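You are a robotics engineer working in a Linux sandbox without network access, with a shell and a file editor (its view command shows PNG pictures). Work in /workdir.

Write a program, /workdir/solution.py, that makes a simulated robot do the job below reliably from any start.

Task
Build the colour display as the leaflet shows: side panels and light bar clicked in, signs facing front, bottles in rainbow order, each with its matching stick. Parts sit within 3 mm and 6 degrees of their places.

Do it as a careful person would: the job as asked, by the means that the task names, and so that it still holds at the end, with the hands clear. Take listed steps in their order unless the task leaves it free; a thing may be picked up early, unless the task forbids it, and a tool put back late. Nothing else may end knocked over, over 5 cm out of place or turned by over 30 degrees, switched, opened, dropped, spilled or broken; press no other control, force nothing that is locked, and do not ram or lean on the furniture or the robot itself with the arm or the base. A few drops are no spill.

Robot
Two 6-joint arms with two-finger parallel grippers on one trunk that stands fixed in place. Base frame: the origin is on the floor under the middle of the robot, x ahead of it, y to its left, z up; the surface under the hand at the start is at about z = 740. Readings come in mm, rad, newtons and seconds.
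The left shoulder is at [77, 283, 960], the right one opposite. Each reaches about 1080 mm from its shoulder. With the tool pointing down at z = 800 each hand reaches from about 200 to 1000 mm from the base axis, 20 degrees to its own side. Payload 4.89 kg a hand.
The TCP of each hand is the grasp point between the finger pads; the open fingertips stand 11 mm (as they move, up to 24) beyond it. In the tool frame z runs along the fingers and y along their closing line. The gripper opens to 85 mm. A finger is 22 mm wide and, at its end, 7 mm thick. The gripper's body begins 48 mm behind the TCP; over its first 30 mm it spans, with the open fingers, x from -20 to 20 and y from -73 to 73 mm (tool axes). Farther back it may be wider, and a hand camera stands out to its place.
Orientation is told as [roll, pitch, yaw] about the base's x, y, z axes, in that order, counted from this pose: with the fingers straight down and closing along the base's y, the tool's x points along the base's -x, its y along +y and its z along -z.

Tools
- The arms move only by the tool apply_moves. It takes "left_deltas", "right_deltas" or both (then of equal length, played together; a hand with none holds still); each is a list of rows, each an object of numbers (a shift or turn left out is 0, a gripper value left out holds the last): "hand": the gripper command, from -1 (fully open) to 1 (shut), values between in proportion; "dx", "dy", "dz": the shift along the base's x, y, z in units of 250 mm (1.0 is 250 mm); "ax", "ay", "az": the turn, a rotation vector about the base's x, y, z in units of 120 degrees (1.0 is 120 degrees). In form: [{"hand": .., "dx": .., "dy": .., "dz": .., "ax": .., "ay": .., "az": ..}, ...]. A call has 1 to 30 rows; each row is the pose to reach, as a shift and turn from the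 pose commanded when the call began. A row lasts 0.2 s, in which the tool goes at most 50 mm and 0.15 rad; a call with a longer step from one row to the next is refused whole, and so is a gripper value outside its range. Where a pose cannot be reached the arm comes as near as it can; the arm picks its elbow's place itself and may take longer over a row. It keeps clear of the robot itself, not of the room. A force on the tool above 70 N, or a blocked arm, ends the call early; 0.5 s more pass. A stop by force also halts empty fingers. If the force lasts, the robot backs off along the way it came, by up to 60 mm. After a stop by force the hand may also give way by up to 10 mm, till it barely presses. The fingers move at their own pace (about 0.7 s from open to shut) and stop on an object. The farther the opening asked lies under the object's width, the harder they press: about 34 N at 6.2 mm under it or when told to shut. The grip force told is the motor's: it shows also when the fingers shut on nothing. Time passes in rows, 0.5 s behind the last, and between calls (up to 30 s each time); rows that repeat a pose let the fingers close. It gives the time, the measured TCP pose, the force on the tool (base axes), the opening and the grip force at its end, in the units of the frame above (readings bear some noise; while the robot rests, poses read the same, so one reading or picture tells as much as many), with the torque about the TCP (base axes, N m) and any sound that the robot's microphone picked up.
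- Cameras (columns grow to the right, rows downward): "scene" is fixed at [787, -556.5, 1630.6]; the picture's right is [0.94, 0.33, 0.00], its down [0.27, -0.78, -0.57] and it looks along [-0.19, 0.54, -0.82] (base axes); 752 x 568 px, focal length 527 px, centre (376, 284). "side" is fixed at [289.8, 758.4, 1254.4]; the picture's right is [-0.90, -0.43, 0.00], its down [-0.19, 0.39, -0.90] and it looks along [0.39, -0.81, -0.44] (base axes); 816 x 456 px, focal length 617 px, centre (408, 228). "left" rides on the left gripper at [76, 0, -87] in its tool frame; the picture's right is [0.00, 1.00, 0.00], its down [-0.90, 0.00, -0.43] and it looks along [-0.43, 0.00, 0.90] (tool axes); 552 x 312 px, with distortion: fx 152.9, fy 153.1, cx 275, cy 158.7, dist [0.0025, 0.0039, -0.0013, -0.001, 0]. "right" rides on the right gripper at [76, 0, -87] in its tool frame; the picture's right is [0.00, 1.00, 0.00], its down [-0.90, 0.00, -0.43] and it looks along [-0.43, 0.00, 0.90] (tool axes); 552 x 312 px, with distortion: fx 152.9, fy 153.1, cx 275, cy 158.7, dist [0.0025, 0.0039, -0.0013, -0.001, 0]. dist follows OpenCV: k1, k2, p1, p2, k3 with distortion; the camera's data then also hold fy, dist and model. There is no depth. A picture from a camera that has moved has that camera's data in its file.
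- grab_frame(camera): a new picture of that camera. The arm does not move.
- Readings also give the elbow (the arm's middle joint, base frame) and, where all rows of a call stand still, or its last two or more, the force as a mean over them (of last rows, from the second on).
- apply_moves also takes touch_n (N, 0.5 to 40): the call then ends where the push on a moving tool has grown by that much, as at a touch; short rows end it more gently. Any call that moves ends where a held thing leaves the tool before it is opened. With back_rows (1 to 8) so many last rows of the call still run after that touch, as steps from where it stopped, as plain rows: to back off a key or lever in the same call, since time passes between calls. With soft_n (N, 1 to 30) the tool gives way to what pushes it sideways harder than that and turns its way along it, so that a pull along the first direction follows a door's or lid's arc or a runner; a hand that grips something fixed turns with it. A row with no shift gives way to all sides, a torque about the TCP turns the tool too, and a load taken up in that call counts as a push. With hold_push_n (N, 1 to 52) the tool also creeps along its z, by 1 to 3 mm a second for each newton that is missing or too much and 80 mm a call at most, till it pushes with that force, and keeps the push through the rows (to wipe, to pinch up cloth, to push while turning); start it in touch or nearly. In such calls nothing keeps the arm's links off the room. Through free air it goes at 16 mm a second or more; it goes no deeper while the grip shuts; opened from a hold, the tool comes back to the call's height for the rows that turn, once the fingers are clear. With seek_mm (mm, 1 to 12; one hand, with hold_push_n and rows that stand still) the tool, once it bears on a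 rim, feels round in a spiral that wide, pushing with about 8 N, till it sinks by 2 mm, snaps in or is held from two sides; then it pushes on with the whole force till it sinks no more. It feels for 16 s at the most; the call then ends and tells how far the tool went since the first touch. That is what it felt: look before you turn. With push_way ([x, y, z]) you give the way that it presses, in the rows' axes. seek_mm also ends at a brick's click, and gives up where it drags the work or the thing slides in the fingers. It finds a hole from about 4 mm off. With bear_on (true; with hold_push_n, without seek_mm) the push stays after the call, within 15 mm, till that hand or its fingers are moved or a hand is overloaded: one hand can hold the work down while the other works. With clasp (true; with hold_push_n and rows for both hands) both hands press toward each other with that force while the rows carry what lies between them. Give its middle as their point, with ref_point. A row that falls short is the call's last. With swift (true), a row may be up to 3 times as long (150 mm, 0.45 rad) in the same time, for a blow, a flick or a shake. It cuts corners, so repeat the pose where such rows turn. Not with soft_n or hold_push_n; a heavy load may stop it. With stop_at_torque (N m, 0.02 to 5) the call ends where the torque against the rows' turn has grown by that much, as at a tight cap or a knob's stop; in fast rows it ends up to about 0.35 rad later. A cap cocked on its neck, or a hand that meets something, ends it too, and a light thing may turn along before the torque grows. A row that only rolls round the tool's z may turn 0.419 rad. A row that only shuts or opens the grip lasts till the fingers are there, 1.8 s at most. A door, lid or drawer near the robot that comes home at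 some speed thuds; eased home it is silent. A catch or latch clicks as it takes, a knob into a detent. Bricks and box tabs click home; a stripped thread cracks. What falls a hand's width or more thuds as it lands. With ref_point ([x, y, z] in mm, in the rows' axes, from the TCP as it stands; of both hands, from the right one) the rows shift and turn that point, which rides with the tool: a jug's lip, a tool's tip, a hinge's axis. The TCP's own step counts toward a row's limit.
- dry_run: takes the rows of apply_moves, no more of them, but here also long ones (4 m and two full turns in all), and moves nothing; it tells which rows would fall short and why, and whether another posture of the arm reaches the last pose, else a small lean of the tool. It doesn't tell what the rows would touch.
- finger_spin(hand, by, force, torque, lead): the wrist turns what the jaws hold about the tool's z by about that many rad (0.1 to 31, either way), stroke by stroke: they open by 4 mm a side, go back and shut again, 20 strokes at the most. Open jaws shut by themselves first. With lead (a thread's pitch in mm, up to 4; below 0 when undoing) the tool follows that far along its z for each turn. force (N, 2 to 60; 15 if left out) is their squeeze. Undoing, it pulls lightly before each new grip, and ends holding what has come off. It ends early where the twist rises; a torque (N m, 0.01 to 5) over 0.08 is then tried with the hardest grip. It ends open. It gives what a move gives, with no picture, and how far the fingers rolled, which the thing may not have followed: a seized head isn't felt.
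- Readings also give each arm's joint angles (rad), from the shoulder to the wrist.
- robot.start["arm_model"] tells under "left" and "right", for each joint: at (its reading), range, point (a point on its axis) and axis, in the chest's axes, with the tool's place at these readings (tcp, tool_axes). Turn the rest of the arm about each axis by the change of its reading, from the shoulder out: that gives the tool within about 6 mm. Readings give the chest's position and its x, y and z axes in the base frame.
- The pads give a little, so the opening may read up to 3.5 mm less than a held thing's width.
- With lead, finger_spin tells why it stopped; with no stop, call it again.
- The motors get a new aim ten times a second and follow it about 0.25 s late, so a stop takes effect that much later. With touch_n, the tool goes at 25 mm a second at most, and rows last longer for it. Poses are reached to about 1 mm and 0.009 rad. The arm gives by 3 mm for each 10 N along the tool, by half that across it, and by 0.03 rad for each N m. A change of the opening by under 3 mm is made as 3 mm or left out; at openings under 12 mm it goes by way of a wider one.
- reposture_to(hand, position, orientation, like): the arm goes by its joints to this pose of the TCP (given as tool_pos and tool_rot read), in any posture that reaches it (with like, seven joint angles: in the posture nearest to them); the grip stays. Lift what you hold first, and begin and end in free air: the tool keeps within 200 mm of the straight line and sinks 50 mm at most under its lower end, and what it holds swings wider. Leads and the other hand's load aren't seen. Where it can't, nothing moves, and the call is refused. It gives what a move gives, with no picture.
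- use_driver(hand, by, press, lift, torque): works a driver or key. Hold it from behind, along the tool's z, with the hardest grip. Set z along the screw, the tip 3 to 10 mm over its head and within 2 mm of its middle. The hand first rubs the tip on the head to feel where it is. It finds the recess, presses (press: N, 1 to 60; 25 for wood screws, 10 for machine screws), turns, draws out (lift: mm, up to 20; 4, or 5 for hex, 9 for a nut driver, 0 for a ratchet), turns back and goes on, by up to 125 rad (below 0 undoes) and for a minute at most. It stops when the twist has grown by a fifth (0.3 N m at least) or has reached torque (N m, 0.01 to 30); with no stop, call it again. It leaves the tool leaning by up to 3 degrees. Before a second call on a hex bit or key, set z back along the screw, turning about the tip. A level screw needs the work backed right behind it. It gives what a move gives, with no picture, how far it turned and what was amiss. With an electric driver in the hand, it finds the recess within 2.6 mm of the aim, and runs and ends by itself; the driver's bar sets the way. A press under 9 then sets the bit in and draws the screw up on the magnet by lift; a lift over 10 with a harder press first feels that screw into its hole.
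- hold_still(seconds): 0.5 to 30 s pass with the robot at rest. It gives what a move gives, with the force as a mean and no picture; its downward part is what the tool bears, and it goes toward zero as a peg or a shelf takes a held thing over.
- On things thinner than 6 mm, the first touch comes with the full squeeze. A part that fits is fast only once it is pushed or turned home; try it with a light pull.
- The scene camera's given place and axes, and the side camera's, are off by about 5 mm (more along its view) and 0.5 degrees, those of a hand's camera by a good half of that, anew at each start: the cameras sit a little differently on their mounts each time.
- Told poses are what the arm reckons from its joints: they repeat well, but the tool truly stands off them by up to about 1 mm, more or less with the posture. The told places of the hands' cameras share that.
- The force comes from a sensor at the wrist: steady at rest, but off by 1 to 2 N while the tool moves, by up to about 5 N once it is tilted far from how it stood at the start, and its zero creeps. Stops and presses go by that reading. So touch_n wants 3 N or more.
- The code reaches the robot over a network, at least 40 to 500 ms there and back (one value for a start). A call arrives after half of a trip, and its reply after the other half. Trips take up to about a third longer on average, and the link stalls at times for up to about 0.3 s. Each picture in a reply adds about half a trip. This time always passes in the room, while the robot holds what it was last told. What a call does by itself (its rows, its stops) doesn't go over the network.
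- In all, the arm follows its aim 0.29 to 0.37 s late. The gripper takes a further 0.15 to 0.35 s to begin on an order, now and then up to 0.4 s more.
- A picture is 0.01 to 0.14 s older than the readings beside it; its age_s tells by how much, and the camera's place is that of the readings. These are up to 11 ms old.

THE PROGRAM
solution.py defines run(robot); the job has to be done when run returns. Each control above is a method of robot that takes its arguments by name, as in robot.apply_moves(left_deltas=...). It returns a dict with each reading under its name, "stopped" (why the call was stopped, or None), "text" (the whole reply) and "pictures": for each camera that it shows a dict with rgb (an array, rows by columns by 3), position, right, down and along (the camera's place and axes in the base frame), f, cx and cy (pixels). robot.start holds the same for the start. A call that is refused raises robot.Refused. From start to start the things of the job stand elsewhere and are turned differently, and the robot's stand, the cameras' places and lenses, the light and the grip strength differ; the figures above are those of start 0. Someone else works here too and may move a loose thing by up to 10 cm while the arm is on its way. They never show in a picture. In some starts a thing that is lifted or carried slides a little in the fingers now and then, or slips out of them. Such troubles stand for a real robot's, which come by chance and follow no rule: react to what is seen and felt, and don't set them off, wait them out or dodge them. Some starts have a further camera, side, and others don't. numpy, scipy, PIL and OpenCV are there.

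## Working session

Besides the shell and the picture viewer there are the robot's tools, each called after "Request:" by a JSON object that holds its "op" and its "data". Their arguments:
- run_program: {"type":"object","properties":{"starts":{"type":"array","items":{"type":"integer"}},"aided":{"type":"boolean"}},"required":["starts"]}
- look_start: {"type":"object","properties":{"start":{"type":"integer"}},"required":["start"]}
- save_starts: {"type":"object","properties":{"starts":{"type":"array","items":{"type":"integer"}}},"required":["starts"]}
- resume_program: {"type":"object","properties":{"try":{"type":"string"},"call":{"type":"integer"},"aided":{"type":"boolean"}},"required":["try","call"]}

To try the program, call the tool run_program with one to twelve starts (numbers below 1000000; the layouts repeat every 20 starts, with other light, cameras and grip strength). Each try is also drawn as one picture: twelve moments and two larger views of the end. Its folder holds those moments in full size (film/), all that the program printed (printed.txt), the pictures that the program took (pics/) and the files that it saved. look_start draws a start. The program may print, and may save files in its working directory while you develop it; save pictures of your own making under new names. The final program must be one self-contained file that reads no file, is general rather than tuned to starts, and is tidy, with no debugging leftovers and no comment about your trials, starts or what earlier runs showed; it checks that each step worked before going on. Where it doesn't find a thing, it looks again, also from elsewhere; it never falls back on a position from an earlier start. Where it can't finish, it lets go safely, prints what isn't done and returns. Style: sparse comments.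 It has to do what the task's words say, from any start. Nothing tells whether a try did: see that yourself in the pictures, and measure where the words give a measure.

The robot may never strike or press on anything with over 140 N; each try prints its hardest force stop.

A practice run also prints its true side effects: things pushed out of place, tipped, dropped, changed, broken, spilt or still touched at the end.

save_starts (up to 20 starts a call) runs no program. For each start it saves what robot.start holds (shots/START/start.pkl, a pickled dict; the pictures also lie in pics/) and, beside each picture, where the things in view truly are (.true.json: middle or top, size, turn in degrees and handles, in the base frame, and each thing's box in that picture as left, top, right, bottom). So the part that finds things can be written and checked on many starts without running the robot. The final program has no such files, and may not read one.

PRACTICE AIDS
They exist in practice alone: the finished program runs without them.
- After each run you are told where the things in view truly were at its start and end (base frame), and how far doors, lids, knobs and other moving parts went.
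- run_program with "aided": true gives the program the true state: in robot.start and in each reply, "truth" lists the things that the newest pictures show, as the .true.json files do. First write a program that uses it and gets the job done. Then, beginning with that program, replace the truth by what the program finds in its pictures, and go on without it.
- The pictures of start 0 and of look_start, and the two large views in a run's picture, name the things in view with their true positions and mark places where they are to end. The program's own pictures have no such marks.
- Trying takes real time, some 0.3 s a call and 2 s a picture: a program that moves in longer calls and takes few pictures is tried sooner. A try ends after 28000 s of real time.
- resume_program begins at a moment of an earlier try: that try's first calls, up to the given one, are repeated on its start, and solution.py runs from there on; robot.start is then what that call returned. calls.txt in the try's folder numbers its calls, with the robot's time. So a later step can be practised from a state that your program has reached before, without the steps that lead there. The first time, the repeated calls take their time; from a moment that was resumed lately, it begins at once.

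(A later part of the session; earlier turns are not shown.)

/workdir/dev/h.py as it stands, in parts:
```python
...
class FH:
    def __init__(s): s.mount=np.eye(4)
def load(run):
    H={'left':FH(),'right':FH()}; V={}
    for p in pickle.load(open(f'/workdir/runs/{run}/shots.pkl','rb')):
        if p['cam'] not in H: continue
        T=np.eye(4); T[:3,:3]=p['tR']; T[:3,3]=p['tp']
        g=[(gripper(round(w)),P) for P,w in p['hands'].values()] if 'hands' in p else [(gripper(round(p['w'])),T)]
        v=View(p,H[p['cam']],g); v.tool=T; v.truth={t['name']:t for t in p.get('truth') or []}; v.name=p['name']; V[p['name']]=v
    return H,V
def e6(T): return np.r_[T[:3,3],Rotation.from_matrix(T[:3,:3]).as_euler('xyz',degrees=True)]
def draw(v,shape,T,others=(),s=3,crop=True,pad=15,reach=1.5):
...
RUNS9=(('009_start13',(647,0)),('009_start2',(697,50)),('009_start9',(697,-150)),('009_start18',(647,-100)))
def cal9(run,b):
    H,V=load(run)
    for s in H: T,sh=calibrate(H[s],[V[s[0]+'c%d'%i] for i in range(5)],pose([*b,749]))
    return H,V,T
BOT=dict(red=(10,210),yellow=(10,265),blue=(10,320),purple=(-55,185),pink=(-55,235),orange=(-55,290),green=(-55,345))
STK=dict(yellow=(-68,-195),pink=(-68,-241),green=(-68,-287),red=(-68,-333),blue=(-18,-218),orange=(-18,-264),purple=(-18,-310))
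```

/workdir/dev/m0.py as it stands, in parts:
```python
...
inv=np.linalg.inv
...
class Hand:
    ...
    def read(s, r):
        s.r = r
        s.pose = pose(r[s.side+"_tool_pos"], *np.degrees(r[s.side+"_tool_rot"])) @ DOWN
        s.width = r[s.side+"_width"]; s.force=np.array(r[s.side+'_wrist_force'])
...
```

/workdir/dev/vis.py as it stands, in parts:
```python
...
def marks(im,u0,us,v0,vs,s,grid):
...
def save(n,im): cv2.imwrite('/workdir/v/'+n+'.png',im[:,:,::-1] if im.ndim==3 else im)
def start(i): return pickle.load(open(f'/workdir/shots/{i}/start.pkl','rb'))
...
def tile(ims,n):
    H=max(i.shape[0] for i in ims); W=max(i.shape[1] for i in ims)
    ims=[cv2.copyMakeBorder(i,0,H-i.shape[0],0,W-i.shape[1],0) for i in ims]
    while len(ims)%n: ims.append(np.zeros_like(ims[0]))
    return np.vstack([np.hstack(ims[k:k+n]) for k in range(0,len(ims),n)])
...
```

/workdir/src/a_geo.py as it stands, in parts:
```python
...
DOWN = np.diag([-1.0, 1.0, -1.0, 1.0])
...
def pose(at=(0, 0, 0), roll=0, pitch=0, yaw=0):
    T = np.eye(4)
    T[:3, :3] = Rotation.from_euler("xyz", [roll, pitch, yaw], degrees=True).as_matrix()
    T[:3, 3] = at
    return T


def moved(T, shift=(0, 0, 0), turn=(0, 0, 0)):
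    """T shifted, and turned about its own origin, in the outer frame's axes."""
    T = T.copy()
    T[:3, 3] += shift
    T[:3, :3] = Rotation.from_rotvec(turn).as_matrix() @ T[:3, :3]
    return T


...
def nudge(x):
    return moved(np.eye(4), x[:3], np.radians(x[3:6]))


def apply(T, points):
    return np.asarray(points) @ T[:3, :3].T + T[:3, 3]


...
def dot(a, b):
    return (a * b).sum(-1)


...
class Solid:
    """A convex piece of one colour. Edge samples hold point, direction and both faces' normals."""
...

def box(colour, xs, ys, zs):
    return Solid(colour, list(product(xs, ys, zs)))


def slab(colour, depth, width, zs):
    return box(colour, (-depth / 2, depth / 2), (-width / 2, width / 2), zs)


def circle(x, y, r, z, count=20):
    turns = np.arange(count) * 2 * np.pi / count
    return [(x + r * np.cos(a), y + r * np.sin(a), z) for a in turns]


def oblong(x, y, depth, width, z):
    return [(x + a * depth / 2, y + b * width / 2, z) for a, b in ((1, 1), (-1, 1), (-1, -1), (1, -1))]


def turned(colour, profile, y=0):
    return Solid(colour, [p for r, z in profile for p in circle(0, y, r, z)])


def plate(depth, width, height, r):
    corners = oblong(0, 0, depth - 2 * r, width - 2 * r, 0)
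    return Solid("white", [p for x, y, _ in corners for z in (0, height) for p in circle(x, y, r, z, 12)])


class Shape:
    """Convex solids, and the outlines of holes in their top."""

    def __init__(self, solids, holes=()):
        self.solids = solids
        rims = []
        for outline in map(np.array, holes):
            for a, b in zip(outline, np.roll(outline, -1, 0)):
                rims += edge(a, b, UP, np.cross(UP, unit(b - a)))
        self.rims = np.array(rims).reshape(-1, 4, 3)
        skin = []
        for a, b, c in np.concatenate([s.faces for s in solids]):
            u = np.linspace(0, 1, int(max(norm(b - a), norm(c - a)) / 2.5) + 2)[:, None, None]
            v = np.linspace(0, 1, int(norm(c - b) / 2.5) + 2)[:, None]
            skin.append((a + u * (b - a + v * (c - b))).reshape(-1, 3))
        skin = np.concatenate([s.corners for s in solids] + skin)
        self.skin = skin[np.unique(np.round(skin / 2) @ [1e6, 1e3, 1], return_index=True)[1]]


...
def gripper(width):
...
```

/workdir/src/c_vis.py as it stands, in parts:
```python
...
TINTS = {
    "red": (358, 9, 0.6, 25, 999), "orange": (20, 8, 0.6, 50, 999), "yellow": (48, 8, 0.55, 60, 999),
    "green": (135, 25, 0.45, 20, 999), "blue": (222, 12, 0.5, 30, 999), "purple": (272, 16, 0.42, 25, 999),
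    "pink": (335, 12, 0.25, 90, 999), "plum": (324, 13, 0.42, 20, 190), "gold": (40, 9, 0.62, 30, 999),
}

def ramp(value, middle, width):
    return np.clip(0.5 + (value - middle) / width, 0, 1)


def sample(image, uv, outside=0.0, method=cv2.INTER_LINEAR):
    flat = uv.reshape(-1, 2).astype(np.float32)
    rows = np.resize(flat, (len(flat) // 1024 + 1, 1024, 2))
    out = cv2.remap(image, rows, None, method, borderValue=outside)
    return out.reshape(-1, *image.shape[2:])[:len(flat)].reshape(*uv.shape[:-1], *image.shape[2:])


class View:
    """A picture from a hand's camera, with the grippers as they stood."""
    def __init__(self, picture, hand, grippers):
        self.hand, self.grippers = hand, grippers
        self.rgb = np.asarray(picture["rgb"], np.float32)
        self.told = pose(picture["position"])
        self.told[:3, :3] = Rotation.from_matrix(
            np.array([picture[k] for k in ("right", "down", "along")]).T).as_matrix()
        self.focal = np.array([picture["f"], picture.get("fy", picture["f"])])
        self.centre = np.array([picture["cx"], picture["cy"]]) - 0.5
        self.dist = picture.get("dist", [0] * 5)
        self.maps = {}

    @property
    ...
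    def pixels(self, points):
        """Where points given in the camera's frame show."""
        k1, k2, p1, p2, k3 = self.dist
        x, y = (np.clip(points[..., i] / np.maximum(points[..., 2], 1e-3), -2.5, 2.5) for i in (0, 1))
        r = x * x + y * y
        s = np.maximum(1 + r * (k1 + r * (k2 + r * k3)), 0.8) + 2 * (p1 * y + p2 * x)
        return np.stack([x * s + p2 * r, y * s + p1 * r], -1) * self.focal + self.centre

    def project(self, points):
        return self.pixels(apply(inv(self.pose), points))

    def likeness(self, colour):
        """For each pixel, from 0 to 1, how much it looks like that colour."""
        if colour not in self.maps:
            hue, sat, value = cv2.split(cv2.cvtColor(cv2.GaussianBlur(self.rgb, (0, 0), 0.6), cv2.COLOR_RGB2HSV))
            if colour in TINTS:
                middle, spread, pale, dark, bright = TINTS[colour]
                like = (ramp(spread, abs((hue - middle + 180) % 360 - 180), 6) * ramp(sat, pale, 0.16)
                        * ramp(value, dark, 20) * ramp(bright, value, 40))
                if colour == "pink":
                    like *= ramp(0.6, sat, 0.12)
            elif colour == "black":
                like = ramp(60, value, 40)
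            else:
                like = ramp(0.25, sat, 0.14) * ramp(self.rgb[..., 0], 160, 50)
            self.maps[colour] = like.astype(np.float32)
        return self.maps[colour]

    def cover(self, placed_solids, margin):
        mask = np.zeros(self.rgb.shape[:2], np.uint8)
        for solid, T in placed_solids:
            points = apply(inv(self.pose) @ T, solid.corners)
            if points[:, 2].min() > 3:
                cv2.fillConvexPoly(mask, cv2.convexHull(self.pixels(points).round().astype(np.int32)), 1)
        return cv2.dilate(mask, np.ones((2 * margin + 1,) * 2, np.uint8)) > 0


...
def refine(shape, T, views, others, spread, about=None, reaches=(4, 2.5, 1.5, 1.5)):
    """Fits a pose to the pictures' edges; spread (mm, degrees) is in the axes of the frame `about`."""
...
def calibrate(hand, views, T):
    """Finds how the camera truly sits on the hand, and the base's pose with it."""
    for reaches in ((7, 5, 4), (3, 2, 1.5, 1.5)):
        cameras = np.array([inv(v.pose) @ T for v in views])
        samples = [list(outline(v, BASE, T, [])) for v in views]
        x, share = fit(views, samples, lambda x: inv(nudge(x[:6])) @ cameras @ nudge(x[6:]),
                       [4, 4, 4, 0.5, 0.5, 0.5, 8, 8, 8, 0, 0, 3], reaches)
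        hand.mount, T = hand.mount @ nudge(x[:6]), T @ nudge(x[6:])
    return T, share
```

View /workdir/v/a.png

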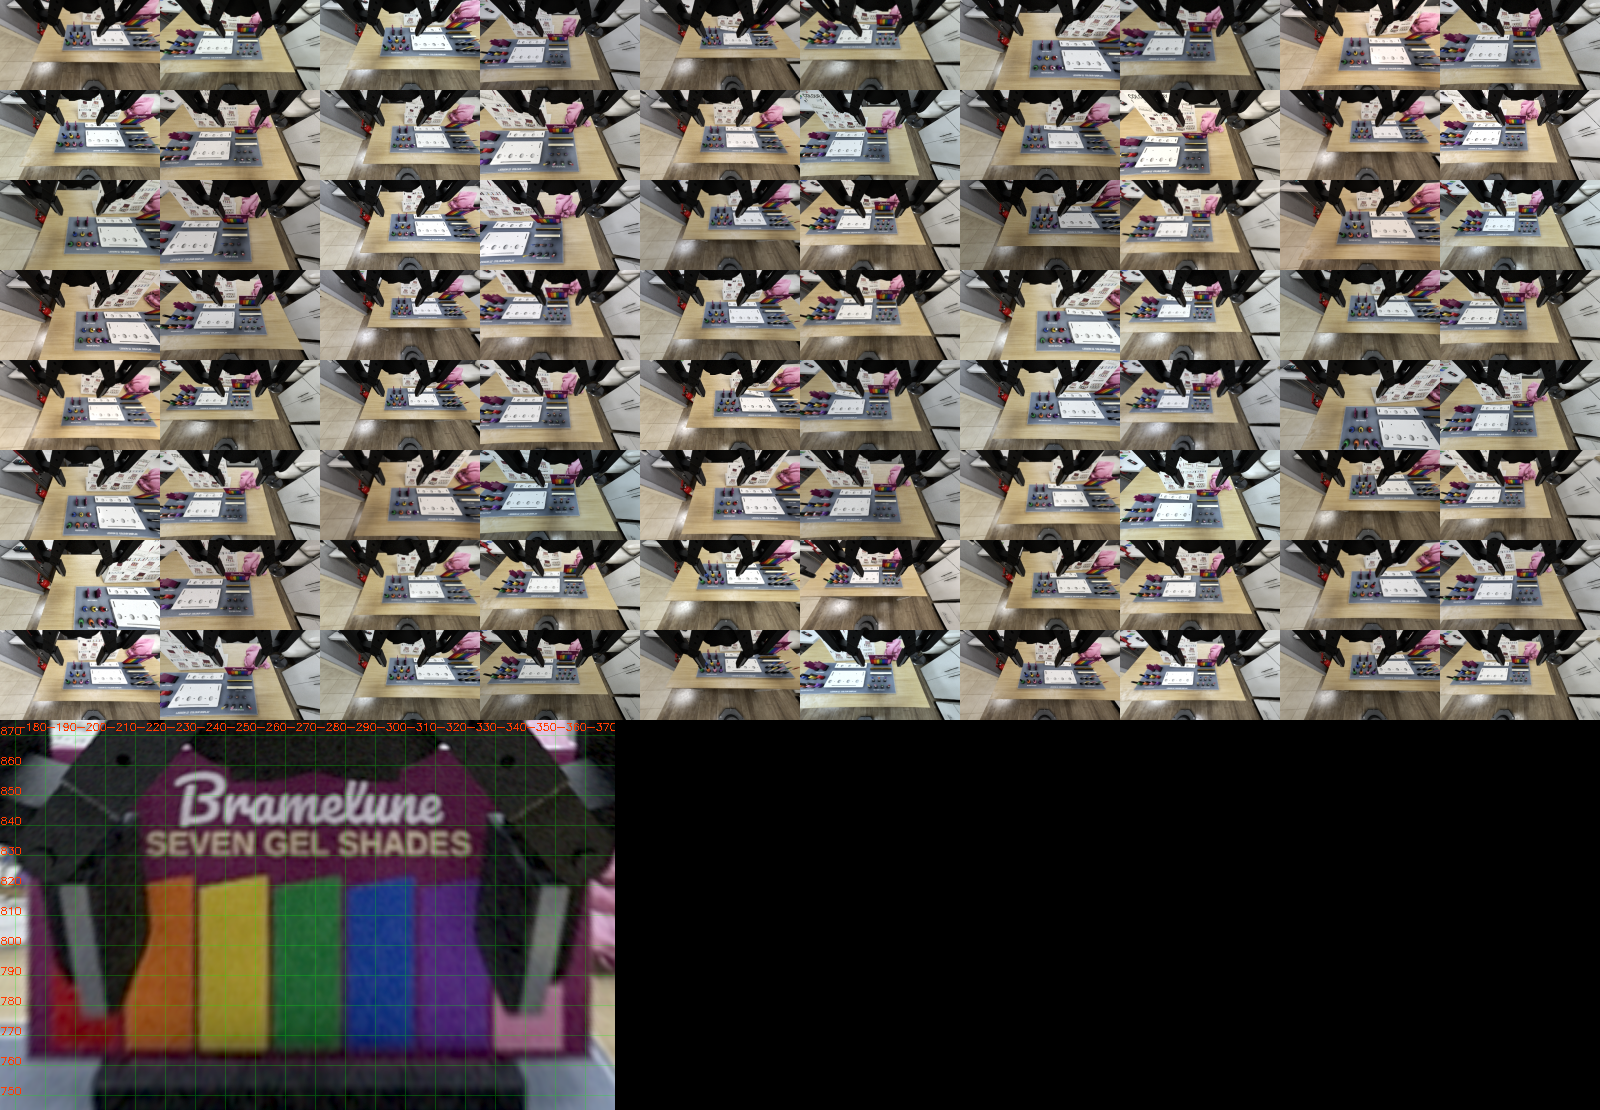

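```bash
cd /workdir/src; python3 - <<'E'
import re
s=open('a_geo.py').read()
s=s.replace('''    """Convex solids, and the outlines of holes in their top."""

    def __init__(self, solids, holes=()):
        self.solids = solids
''','''    """Convex solids, the outlines of holes in their top, and marks to know it by.

    A mark is a colour, a weight (below 0 where that colour must not show) and points.
    """

    def __init__(self, solids, marks=(), holes=()):
        self.solids, self.marks = solids, marks
''')
open('a_geo.py','w').write(s)
s=open('c_vis.py').read()
s=s.replace('''    "red": (358, 9, 0.6, 25, 999), "orange": (20, 8, 0.6, 50, 999), "yellow": (48, 8, 0.55, 60, 999),
    "green": (135, 25, 0.45, 20, 999), "blue": (222, 12, 0.5, 30, 999), "purple": (272, 16, 0.42, 25, 999),
    "pink": (335, 12, 0.25, 90, 999), "plum": (324, 13, 0.42, 20, 190), "gold": (40, 9, 0.62, 30, 999),
''','''    "red": (356, 10, 0.5, 25, 999), "orange": (19, 10, 0.56, 45, 999), "yellow": (51, 12, 0.52, 60, 999),
    "green": (133, 28, 0.32, 20, 999), "blue": (226, 14, 0.46, 30, 999), "purple": (272, 18, 0.36, 25, 999),
    "pink": (328, 20, 0.22, 90, 999), "plum": (326, 16, 0.3, 25, 240), "gold": (40, 12, 0.56, 30, 999),
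''')
s=s.replace('''            hue, sat, value = cv2.split(cv2.cvtColor(cv2.GaussianBlur(self.rgb, (0, 0), 0.6), cv2.COLOR_RGB2HSV))
''','''            rgb = cv2.GaussianBlur(self.rgb, (0, 0), 0.6) * np.float32(self.hand.balance)
            hue, sat, value = cv2.split(cv2.cvtColor(rgb, cv2.COLOR_RGB2HSV))
''')
s=s.replace('''                like = ramp(0.25, sat, 0.14) * ramp(self.rgb[..., 0], 160, 50)
''','''                like = ramp(0.26, sat, 0.12) * ramp(rgb[..., 0] / np.percentile(rgb.min(2), 98), 0.7, 0.16)
''')
s=s.replace('''        self.maps = {}
''','''        self.dazzled = (self.rgb.min(2) > 245).mean() > 0.25
        self.maps = {}
''')
s=s.replace('''    def cover(self, placed_solids, margin):
        mask = np.zeros(self.rgb.shape[:2], np.uint8)
        for solid, T in placed_solids:
            points = apply(inv(self.pose) @ T, solid.corners)
            if points[:, 2].min() > 3:
                cv2.fillConvexPoly(mask, cv2.convexHull(self.pixels(points).round().astype(np.int32)), 1)
''','''    def cover(self, things, margin):
        mask = np.zeros(self.rgb.shape[:2], np.uint8)
        for shape, T in things:
            for solid in shape.solids:
                points = apply(inv(self.pose) @ T, solid.corners)
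                if points[:, 2].min() > 3:
                    cv2.fillConvexPoly(mask, cv2.convexHull(self.pixels(points).round().astype(np.int32)), 1)
''')
s=s.replace('''        hand.mount, T = hand.mount @ nudge(x[:6]), T @ nudge(x[6:])
    return T, share
''','''        hand.mount, T = hand.mount @ nudge(x[:6]), T @ nudge(x[6:])
    top = apply(T, BASE.marks[0][2])
    white = np.concatenate([sample(v.rgb, v.project(top)) for v in views])
    white = np.median(white[white.min(1) > 120], axis=0)
    hand.balance = white.mean() / white
    return T, share


class Evidence:
    """Rates poses of a shape by its marks' colours. What grippers and known things cover doesn't count."""

    def __init__(self, shape, views, others):
        self.shape, self.views, self.maps = shape, views, {}
        for view, colour in product(views, {mark[0] for mark in shape.marks}):
            alike = [o for o in others if colour == "white" or o[0].solids[0].colour != "white"]
            free = ~(view.cover(view.grippers, 2) | view.cover(alike, 1))
            free &= not (view.dazzled and colour == "white")
            self.maps[view, colour] = np.dstack([view.likeness(colour) * free, free]).astype(np.float32)

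    def seen(self, colour, points):
        """Summed likeness and summed weight at the points; near views count more."""
        total = 0
        for view in self.views:
            local = apply(inv(view.pose).astype(np.float32), points.astype(np.float32))
            weight = np.minimum(1, 220 ** 2 / dot(local, local))[..., None]
            total = total + weight * sample(self.maps[view, colour], view.pixels(local))
        return total

    def rate(self, poses):
        """About 1 for a perfect match, 0 for none."""
        score = 0
        for colour, weight, points in self.shape.marks:
            total = self.seen(colour, points @ poses[:, :3, :3].transpose(0, 2, 1) + poses[:, None, :3, 3]).mean(1)
            score = score + weight * total[:, 0] / (total[:, 1] + 0.05 * len(self.views))
        return score / sum(max(mark[1], 0) for mark in self.shape.marks)

    def climb(self, T, spread, about=None):
        """The best pose near T, and its rating."""
        about = moved(T, T[:3, :3] @ self.shape.marks[0][2].mean(0)) if about is None else about
        rest, rng = inv(about) @ T, np.random.default_rng(0)
        middle, spread = np.zeros(6), np.array(spread, float)
        for _ in range(6):
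            tries = middle + spread * rng.normal(size=(200, 6))
            best = tries[np.argsort(-self.rate(about @ nudge(tries) @ rest))[:25]]
            middle, spread = best.mean(0), 0.7 * best.std(0) + 0.3 * spread
        T = about @ nudge(middle) @ rest
        return T, self.rate(T[None])[0]

    def search(self, places, attitudes, spread):
        """Likely poses, best first; places are where the first mark's middle may be."""
        colour, _, points = self.shape.marks[0]
        total = self.seen(colour, places)
        likeness = total[:, 0] / (total[:, 1] + 0.1 * len(self.views))
        places = places[np.argsort(-likeness)[:np.clip((likeness > 0.4).sum(), 30, 60000 // len(attitudes))]]
        poses = np.repeat(np.array(attitudes)[:, None], len(places), 1)
        poses[..., :3, 3] = places - poses[..., :3, :3] @ points.mean(0)
        scores = np.concatenate([self.rate(batch) for batch in poses])
        poses, found = poses.reshape(-1, 4, 4), []
        for _ in range(4):
            T = poses[scores.argmax()]
            found.append(self.climb(T, spread))
            scores[(norm(poses[:, :3, 3] - T[:3, 3], axis=1) < 20) & (poses[:, :3, 0] @ T[:3, 0] > 0)] = -1
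        return sorted(found, key=lambda f: -f[1])
''')
open('c_vis.py','w').write(s)
s=open('a_geo.py').read()
s=s.replace('''    return moved(np.eye(4), x[:3], np.radians(x[3:6]))
''','''    """Poses from shifts and rotation vectors in degrees."""
    T = np.tile(np.eye(4), (*x.shape[:-1], 1, 1))
    T[..., :3, :3] = Rotation.from_rotvec(np.radians(x[..., 3:6])).as_matrix()
    T[..., :3, 3] = x[..., :3]
    return T
''')
s=s.replace('''def box(colour, xs, ys, zs):
    return Solid(colour, list(product(xs, ys, zs)))
''','''def grid(xs, ys, zs):
    return np.stack(np.meshgrid(xs, ys, zs), -1).reshape(-1, 3).astype(float)


def box(colour, xs, ys, zs):
    return Solid(colour, grid(xs, ys, zs))
''')
open('a_geo.py','w').write(s)
E
cat > b_kit.py <<'E'


# ---------------------------------------------------------------- the kit

UPPER = {"red": 82, "orange": 12, "yellow": -58}
LOWER = {"green": 117, "blue": 47, "purple": -23, "pink": -93}
STICK_ASIDE = -33


def across(half, count=2):
    return np.linspace(-half, half, count)


def tester_holes(x, row, z):
    return ([circle(x, y, 13.75, z) for y in row.values()]
            + [oblong(x, y + STICK_ASIDE, 3.6, 9, z) for y in row.values()])


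def white_top(depth, width, z):
    x, y = depth / 2, width / 2
    return [("white", 1, grid(across(x - 5, 3), across(y - 5, 7), z)),
            ("white", -0.4, grid(across(x + 12), across(y - 20, 4), z)),
            ("white", -0.4, grid(across(x - 5, 3), across(y + 12), z))]


BASE = Shape([plate(140, 290, 16, 8)], white_top(140, 290, 16),
             tester_holes(-26, LOWER, 16) + [oblong(-59, 0, 4.6, 181, 16)]
             + [oblong(40, y, 36.4, 6.4, 16) for y in (-128, 128)]
             + [circle(40, y, 3.2, 16, 8) for y in (-70, 70)])
SHELF = Shape([plate(56, 290, 14, 5)], white_top(56, 290, 14),
              tester_holes(-9, UPPER, 14) + [oblong(19, 0, 4.6, 121, 14)]
              + [oblong(0, y, 23, 7.2, 14) for y in (-128, 128)])
PANEL = Shape([slab("plum", 54, 6, (10, 68)), slab("plum", 35, 6, (0, 12)), slab("plum", 22, 6, (66, 80))],
              [("plum", 1, grid(across(24, 4), 0, (14, 30, 48, 65))), ("plum", 0.3, grid(across(8), 0, (72, 77))),
               ("plum", -0.4, grid(across(33), 0, (20, 40, 60, 78)))])
BAR = Shape([slab("cream", 15, 174, (17, 22)), slab("steel", 18, 180, (8, 18))]
            + [turned(None, [(2.5, 0), (2.5, 9)], y) for y in (-70, 70)], white_top(18, 180, 22))
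HEADER = Shape([slab("plum", 4, 190, (11, 115)), slab("plum", 4, 120, (0, 13))],
               [("plum", 1, grid(-2, across(88, 9), 111)), ("plum", 0.5, grid(-2, (-90, -72, 72, 90), (80, 95)))]
               + [(colour, 0.2, grid(-2, 75 - 25 * i, (30, 55))) for i, colour in enumerate([*UPPER, *LOWER])])
SIGN = Shape([slab("gold", 4, 180, (0, 28))],
             [("gold", 1, grid(0, across(86, 12), (12, 25))), ("gold", -0.4, grid(0, across(98), (12, 25))),
              ("gold", -0.3, grid(0, across(60, 3), 42))])


def bottle(colour):
    return Shape([turned(colour, [(12, 0), (13, 2), (13, 29), (11.7, 33.5), (8, 37)]),
                  turned("black", [(7.5, 38.5), (7, 70)])],
                 [(colour, 1, grid(across(7), across(7), (8, 18, 29))),
                  ("black", 0.6, grid(across(3), across(3), (44, 55, 66))),
                  (colour, -0.4, grid(across(17), across(17), 18))])


def stick(colour):
    outline = [(6.5, 52), (7, 60), (6.8, 68), (5.6, 74), (3.4, 77.7), (1, 79)]
    nail = [(x + 3.6 * (k * half / 7) ** 2, k * half, z)
            for half, z in outline for k in (-1, -0.6, 0, 0.6, 1) for x in (-1.25, 0)]
    return Shape([Solid(colour, nail), slab("ivory", 2.5, 8, (0, 52))],
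                 [(colour, 1, grid(0.5, across(4, 3), (55, 61, 67, 73))),
                  ("white", 0.3, grid(0, across(1.5), (8, 20, 30, 40, 47))),
                  ("white", -0.15, grid(0, across(9), (8, 20, 30, 40))),
                  (colour, -0.4, grid(0, across(12), (56, 70))), (colour, -0.4, grid(0, across(3), (42, 88)))])
E
cd ../dev; sed -i 's/def __init__(s): s.mount=np.eye(4)/def __init__(s): s.mount=np.eye(4); s.balance=np.ones(3)/' h.py; cat > t.py <<'E'
from h import *
from vis import start
import json
out=[]
for i in list(range(20))+list(range(100,140)):
    s=start(i); g=[(gripper(85),pose(s[k+'_tool_pos'])@DOWN) for k in('left','right')]
    V=[View(s['pictures'][k],FH(),g) for k in('left','right')]; t=time.time()
    F=Evidence(BASE,V,[]).search(grid(np.arange(300,1000,10),np.arange(-500,500,10),765),[pose(yaw=a) for a in range(-90,90,10)],[5,5,0,0,0,3])
    out.append(np.r_[e6(F[0][0])[[0,1,5]],F[0][1],F[1][1],time.time()-t])
out=np.array(out); out[:,0]=(out[:,0]-47+25)%50-25; out[:,1]=(out[:,1]+25)%50-25
print(out.min(0),out.max(0))
for run,b in RUNS9:
    H,V,B=cal9(run,b); V=[v for k,v in V.items() if k[1]=='c']; others=[(BASE,B)]
    J=[('header',HEADER,2,range(0,360,10),(148,-278)),('shelf',SHELF,0,range(0,360,6),(132,0)),('bar',BAR,3,range(-90,90,6),(43,-278)),('sign',SIGN,1,range(-90,90,5),(93,-278)),('p',PANEL,2,range(-90,90,15),(105,232)),('p',PANEL,2,range(-90,90,15),(105,232))]+[(c+'B',bottle(c),0,[0],p) for c,p in BOT.items()]+[(c+'S',stick(c),0,[-30,0,30],p) for c,p in STK.items()]
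    t=time.time(); print(run)
    for n,sh,z,yaws,p in J:
        F=Evidence(sh,V,others).search(apply(B,grid(np.arange(-180,280,4),np.arange(-460,460,4),z+sh.marks[0][2].mean(0)[2])),[pose(yaw=a) for a in yaws],[3,3,0,0,0,0 if n[-1]=='B' else 3])
        T=F[0][0]; e=e6(inv(B)@T); others.append((sh,T))
        far=[f[1] for f in F if norm(f[0][:3,3]-T[:3,3])>15]
        print(n,(e[:2]-p).round(1),round(e[5]),'%.2f/%.2f'%(F[0][1],max(far+[0])),end='; ')
    print(time.time()-t)
E
python3 t.py
```

```text
[-4.74 -7.41 -1.04  0.7   0.51  0.15] [3.97 6.55 0.9  0.84 0.84 0.34]
009_start13
header [-0.5  0.2] 2 0.70/0.45; shelf [-8.8 59.8] 1 0.83/0.67; bar [-1.4 -1.4] 1 0.82/0.61; sign [-3.   1.1] 0 0.73/0.52; p [-1.1 -2.1] 0 0.75/0.73; p [-0.8 68.6] 1 0.74/0.00; redB [-0.  -1.4] 0 0.69/0.00; yellowB [-0.1 -0.8] 0 0.63/0.00; blueB [-0.3 -0.4] 0 0.64/0.00; purpleB [-0.4 -0.6] 0 0.70/0.00; pinkB [ 0.4 -0.1] 0 0.67/0.00; orangeB [-0.2 -0.8] 0 0.67/0.00; greenB [-0.3 -0.8] 0 0.70/0.00; yellowS [ 1.7 -1.6] 19 0.46/0.12; pinkS [ 1.3 -1.3] 22 0.54/0.18; greenS [ 2.  -0.4] 2 0.52/0.12; redS [1.8 0.6] 0 0.41/0.19; blueS [1.2 0.7] -10 0.56/0.09; orangeS [1.4 0.3] -8 0.48/0.14; purpleS [ 1.2 -0.7] 20 0.47/0.09; 16.669677257537842
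009_start2
header [-0.9  1. ] 1 0.67/0.00; shelf [ 4.8 31.6] 169 0.74/0.59; bar [-2.8 -1.4] 0 0.56/0.46; sign [-2.4  1.6] 0 0.66/0.46; p [-0.4 67.8] 2 0.72/0.70; p [-1.1 -2.9] -3 0.74/0.42; redB [-1.2  0. ] 0 0.64/0.00; yellowB [-1.7  0.9] 0 0.61/0.00; blueB [-0.4 -1. ] 0 0.69/0.00; purpleB [0.4 1.1] 0 0.63/0.00; pinkB [-0.8  0.2] 0 0.64/0.00; orangeB [ 0.1 -0.9] 0 0.68/0.00; greenB [-0.2 -0.1] 0 0.71/0.08; yellowS [2.2 0.2] 5 0.34/0.13; pinkS [2.9 2.1] 10 0.21/0.18; greenS [ 2.2 -1.1] 2 0.43/0.14; redS [1.8 0.2] -1 0.38/0.09; blueS [1.2 0.5] -8 0.55/0.10; orangeS [1.8 0.6] 0 0.25/0.14; purpleS [ 1.6 -0.4] 5 0.41/0.10; 14.57057809829712
009_start9
header [-0.3  0.9] 1 0.73/0.45; shelf [-0.1  1. ] -180 0.84/0.69; bar [-0.5 -1.3] 0 0.84/0.60; sign [-2.6  0.9] 0 0.74/0.53; p [-1.  -2.5] -1 0.74/0.70; p [-1.2 67.5] 3 0.70/0.45; redB [ 0.7 -1.4] 0 0.72/0.00; yellowB [ 0.9 -1.1] 0 0.67/0.00; blueB [-0.2 -0.7] 0 0.67/0.07; purpleB [ 0.9 -1.7] 0 0.73/0.08; pinkB [-0.1 -0.4] 0 0.66/0.08; orangeB [ 0.8 -0.8] 0 0.70/0.00; greenB [ 0.8 -1.4] 0 0.70/0.06; yellowS [ 1.5 -0.3] -24 0.47/0.15; pinkS [ 1.9 -0.7] 10 0.55/0.21; greenS [ 2.3 -0.8] 1 0.48/0.12; redS [1.9 0.2] -3 0.37/0.11; blueS [1.6 0.1] -10 0.53/0.13; orangeS [ 1.5 -0.2] -2 0.48/0.10; purpleS [ 1.5 -1.1] 21 0.44/0.12; 16.166051387786865
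009_start18
header [-0.3 -1.4] 1 0.70/0.44; shelf [ 26.7 -10. ] 178 0.73/0.55; bar [-1. -1.] 0 0.83/0.60; sign [-2.6  0.1] 0 0.75/0.53; p [-0.7 -2.3] 0 0.75/0.72; p [-0.6 68.8] 0 0.73/0.51; redB [-0. -1.] 0 0.72/0.00; yellowB [-0. -1.] 0 0.66/0.00; blueB [-1.3  0. ] 0 0.67/0.07; purpleB [0.1 0.1] 0 0.72/0.00; pinkB [0.3 0.8] 0 0.69/0.00; orangeB [ 0.1 -0.2] 0 0.68/0.00; greenB [-0.3 -1. ] 0 0.69/0.07; yellowS [1.5 0.3] -25 0.48/0.17; pinkS [ 1.7 -0.9] 10 0.55/0.19; greenS [ 2.3 -0.6] 1 0.51/0.16; redS [2.1 0.6] -5 0.38/0.10; blueS [ 1.4 -0. ] -6 0.52/0.14; orangeS [1.4 0.5] -8 0.47/0.13; purpleS [1.3 0.2] 4 0.48/0.13; 15.4987154006958
```

```bash
cd /workdir/dev; cat > t.py <<'E'
from h import *
ims=[]
def holder(d,w,h): return Shape([slab(None,d,w,(-3,h))])
J=[('header',HEADER,(148,-278,2),holder(14,144,11)),('bar',BAR,(43,-278,3),None),('sign',SIGN,(93,-278,0),holder(14,190,10)),('p',PANEL,(105,232,2),holder(50,18,10)),('p2',PANEL,(105,299,2),holder(50,18,10)),('redB',bottle('red'),(10,210,0),holder(32,32,6)),('blueS',stick('blue'),(-18,-218,0),holder(14,20,16)),('pinkS',stick('pink'),(-68,-241,0),holder(14,20,16))]
R={}
for run,b in RUNS9+(('004_start4',(547,-100)),):
    if run[:3]=='009': H,V,B=cal9(run,b); V=[v for k,v in V.items() if k[1]=='c']
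    else:
        H,V=load(run)
        for s in H: B,_=calibrate(H[s],[V[s[0]+'b%d'%i] for i in range(12)],pose([*b,749]))
        V=[v for k,v in V.items() if k[0]!='g']
    for n,sh,p,hd in J:
        side=H['left' if p[1]>0 else 'right']; VV=[v for v in V if v.hand is side]
        B,_=refine(BASE,B,VV[:5],[],[2,2,2,0,0,1])
        T=B@pose(p); VV=sorted(VV,key=lambda v:norm(v.pose[:3,3]-T[:3,3]))[:(5 if run[:3]=='009' else 12)]
        oth=[(BASE,B)]+[(s2,B@pose(p2)) for n2,s2,p2,_ in J if n2!=n]+([(hd,T)] if hd else [])
        T,share=refine(sh,T,VV,oth,[3,3,2,1.5,1.5,0 if n[-1]=='B' else 2])
        R.setdefault(n,[]).append(np.r_[e6(inv(B@pose(p))@T),share])
        if run[:3]=='004':
            for v in VV[:12:3]:
                im=draw(v,sh,T,oth,4,pad=8)
                if im.size: k=min(200/im.shape[1],260/im.shape[0]); ims.append(cv2.resize(im,None,fx=k,fy=k,interpolation=cv2.INTER_AREA))
for n,r in R.items(): print(n); print(np.array(r))
save('a',tile(ims,8))
E
python3 t.py
```

```text
header
[[-0.37  0.19 -0.67  0.08  0.24 -0.01  0.85]
 [-0.95  0.14 -1.03  0.2   0.64  0.03  0.84]
 [-0.25 -0.18 -0.97 -0.01  0.33  0.08  0.79]
 [-0.12  0.07 -0.37 -0.03  0.2   0.05  0.87]
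 [-0.55  0.12 -0.49  0.05  0.4  -0.    0.78]]
bar
[[-0.42  0.08 -0.18  0.27 -0.43  0.03  0.84]
 [-0.53  0.14  1.43  0.11 -0.49  0.09  0.75]
 [ 0.09 -0.05 -0.41  0.33 -1.41  0.24  0.83]
 [-0.19 -0.03 -0.09  0.28 -0.74  0.26  0.85]
 [-1.3  -0.01  0.55 -0.22  0.73 -0.06  0.72]]
sign
[[-3.77  0.32  5.02  0.94 -2.23  0.3   0.77]
 [-5.78 -1.17  4.96 -0.27 -1.53 -0.18  0.62]
 [-4.05  0.62  3.74  1.86 -1.91  0.31  0.7 ]
 [-2.44  2.01  2.37  0.33 -0.31 -1.5   0.64]
 [-1.45  0.02 -0.49 -0.14  1.1  -0.08  0.69]]
p
[[ 0.01 -1.98 -0.33  0.15 -0.05 -0.14  0.57]
 [ 0.12 -1.47 -0.48  0.52 -0.25 -0.28  0.55]
 [-0.25 -1.68 -1.09 -0.04  0.04 -0.21  0.61]
 [-0.37 -1.49 -0.45  0.29 -0.16 -0.24  0.51]
 [ 0.09 -1.96 -0.47  0.09 -0.04  0.14  0.68]]
p2
[[ 0.65  1.64 -1.17  0.21 -0.06  0.41  0.68]
 [ 0.15  0.75 -0.61 -0.32  0.03  0.27  0.63]
 [ 0.01  1.21 -0.88 -0.13  0.03  0.23  0.65]
 [-0.12  1.16 -0.45  0.03  0.09  0.37  0.65]
 [ 0.06  1.17  0.05  0.32  0.03  0.22  0.59]]
redB
[[ 0.32  0.75 -0.11  0.83 -0.28 -0.    0.7 ]
 [-0.16 -0.01  0.52  0.02  0.05  0.    0.74]
 [ 0.2   0.25 -0.69  0.39 -0.38 -0.    0.69]
 [-0.05  0.27 -0.55  0.45 -0.03 -0.    0.7 ]
 [ 0.28  0.19  0.3   0.03 -0.14 -0.    0.68]]
blueS
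[[-0.11  0.24  0.02  0.36  0.57 -1.73  0.77]
 [ 0.36  0.35  0.49  0.34 -0.06 -1.28  0.63]
 [-0.01  0.39  0.35  0.4   0.58 -1.37  0.7 ]
 [ 0.33  0.12  0.29  0.24  0.17 -1.78  0.71]
 [-0.58  0.02 -0.28 -0.09  1.05 -1.44  0.73]]
pinkS
[[ 0.09 -0.15  0.04 -0.17  0.64  0.04  0.77]
 [-0.74  0.2   0.54  0.2   0.14 -0.55  0.29]
 [-0.21  0.02  0.18  0.14  1.06  0.21  0.78]
 [-0.01 -0.39  0.05 -0.38  0.9   1.11  0.8 ]
 [-0.5  -0.31 -0.22 -0.51  1.05 -1.33  0.75]]
```

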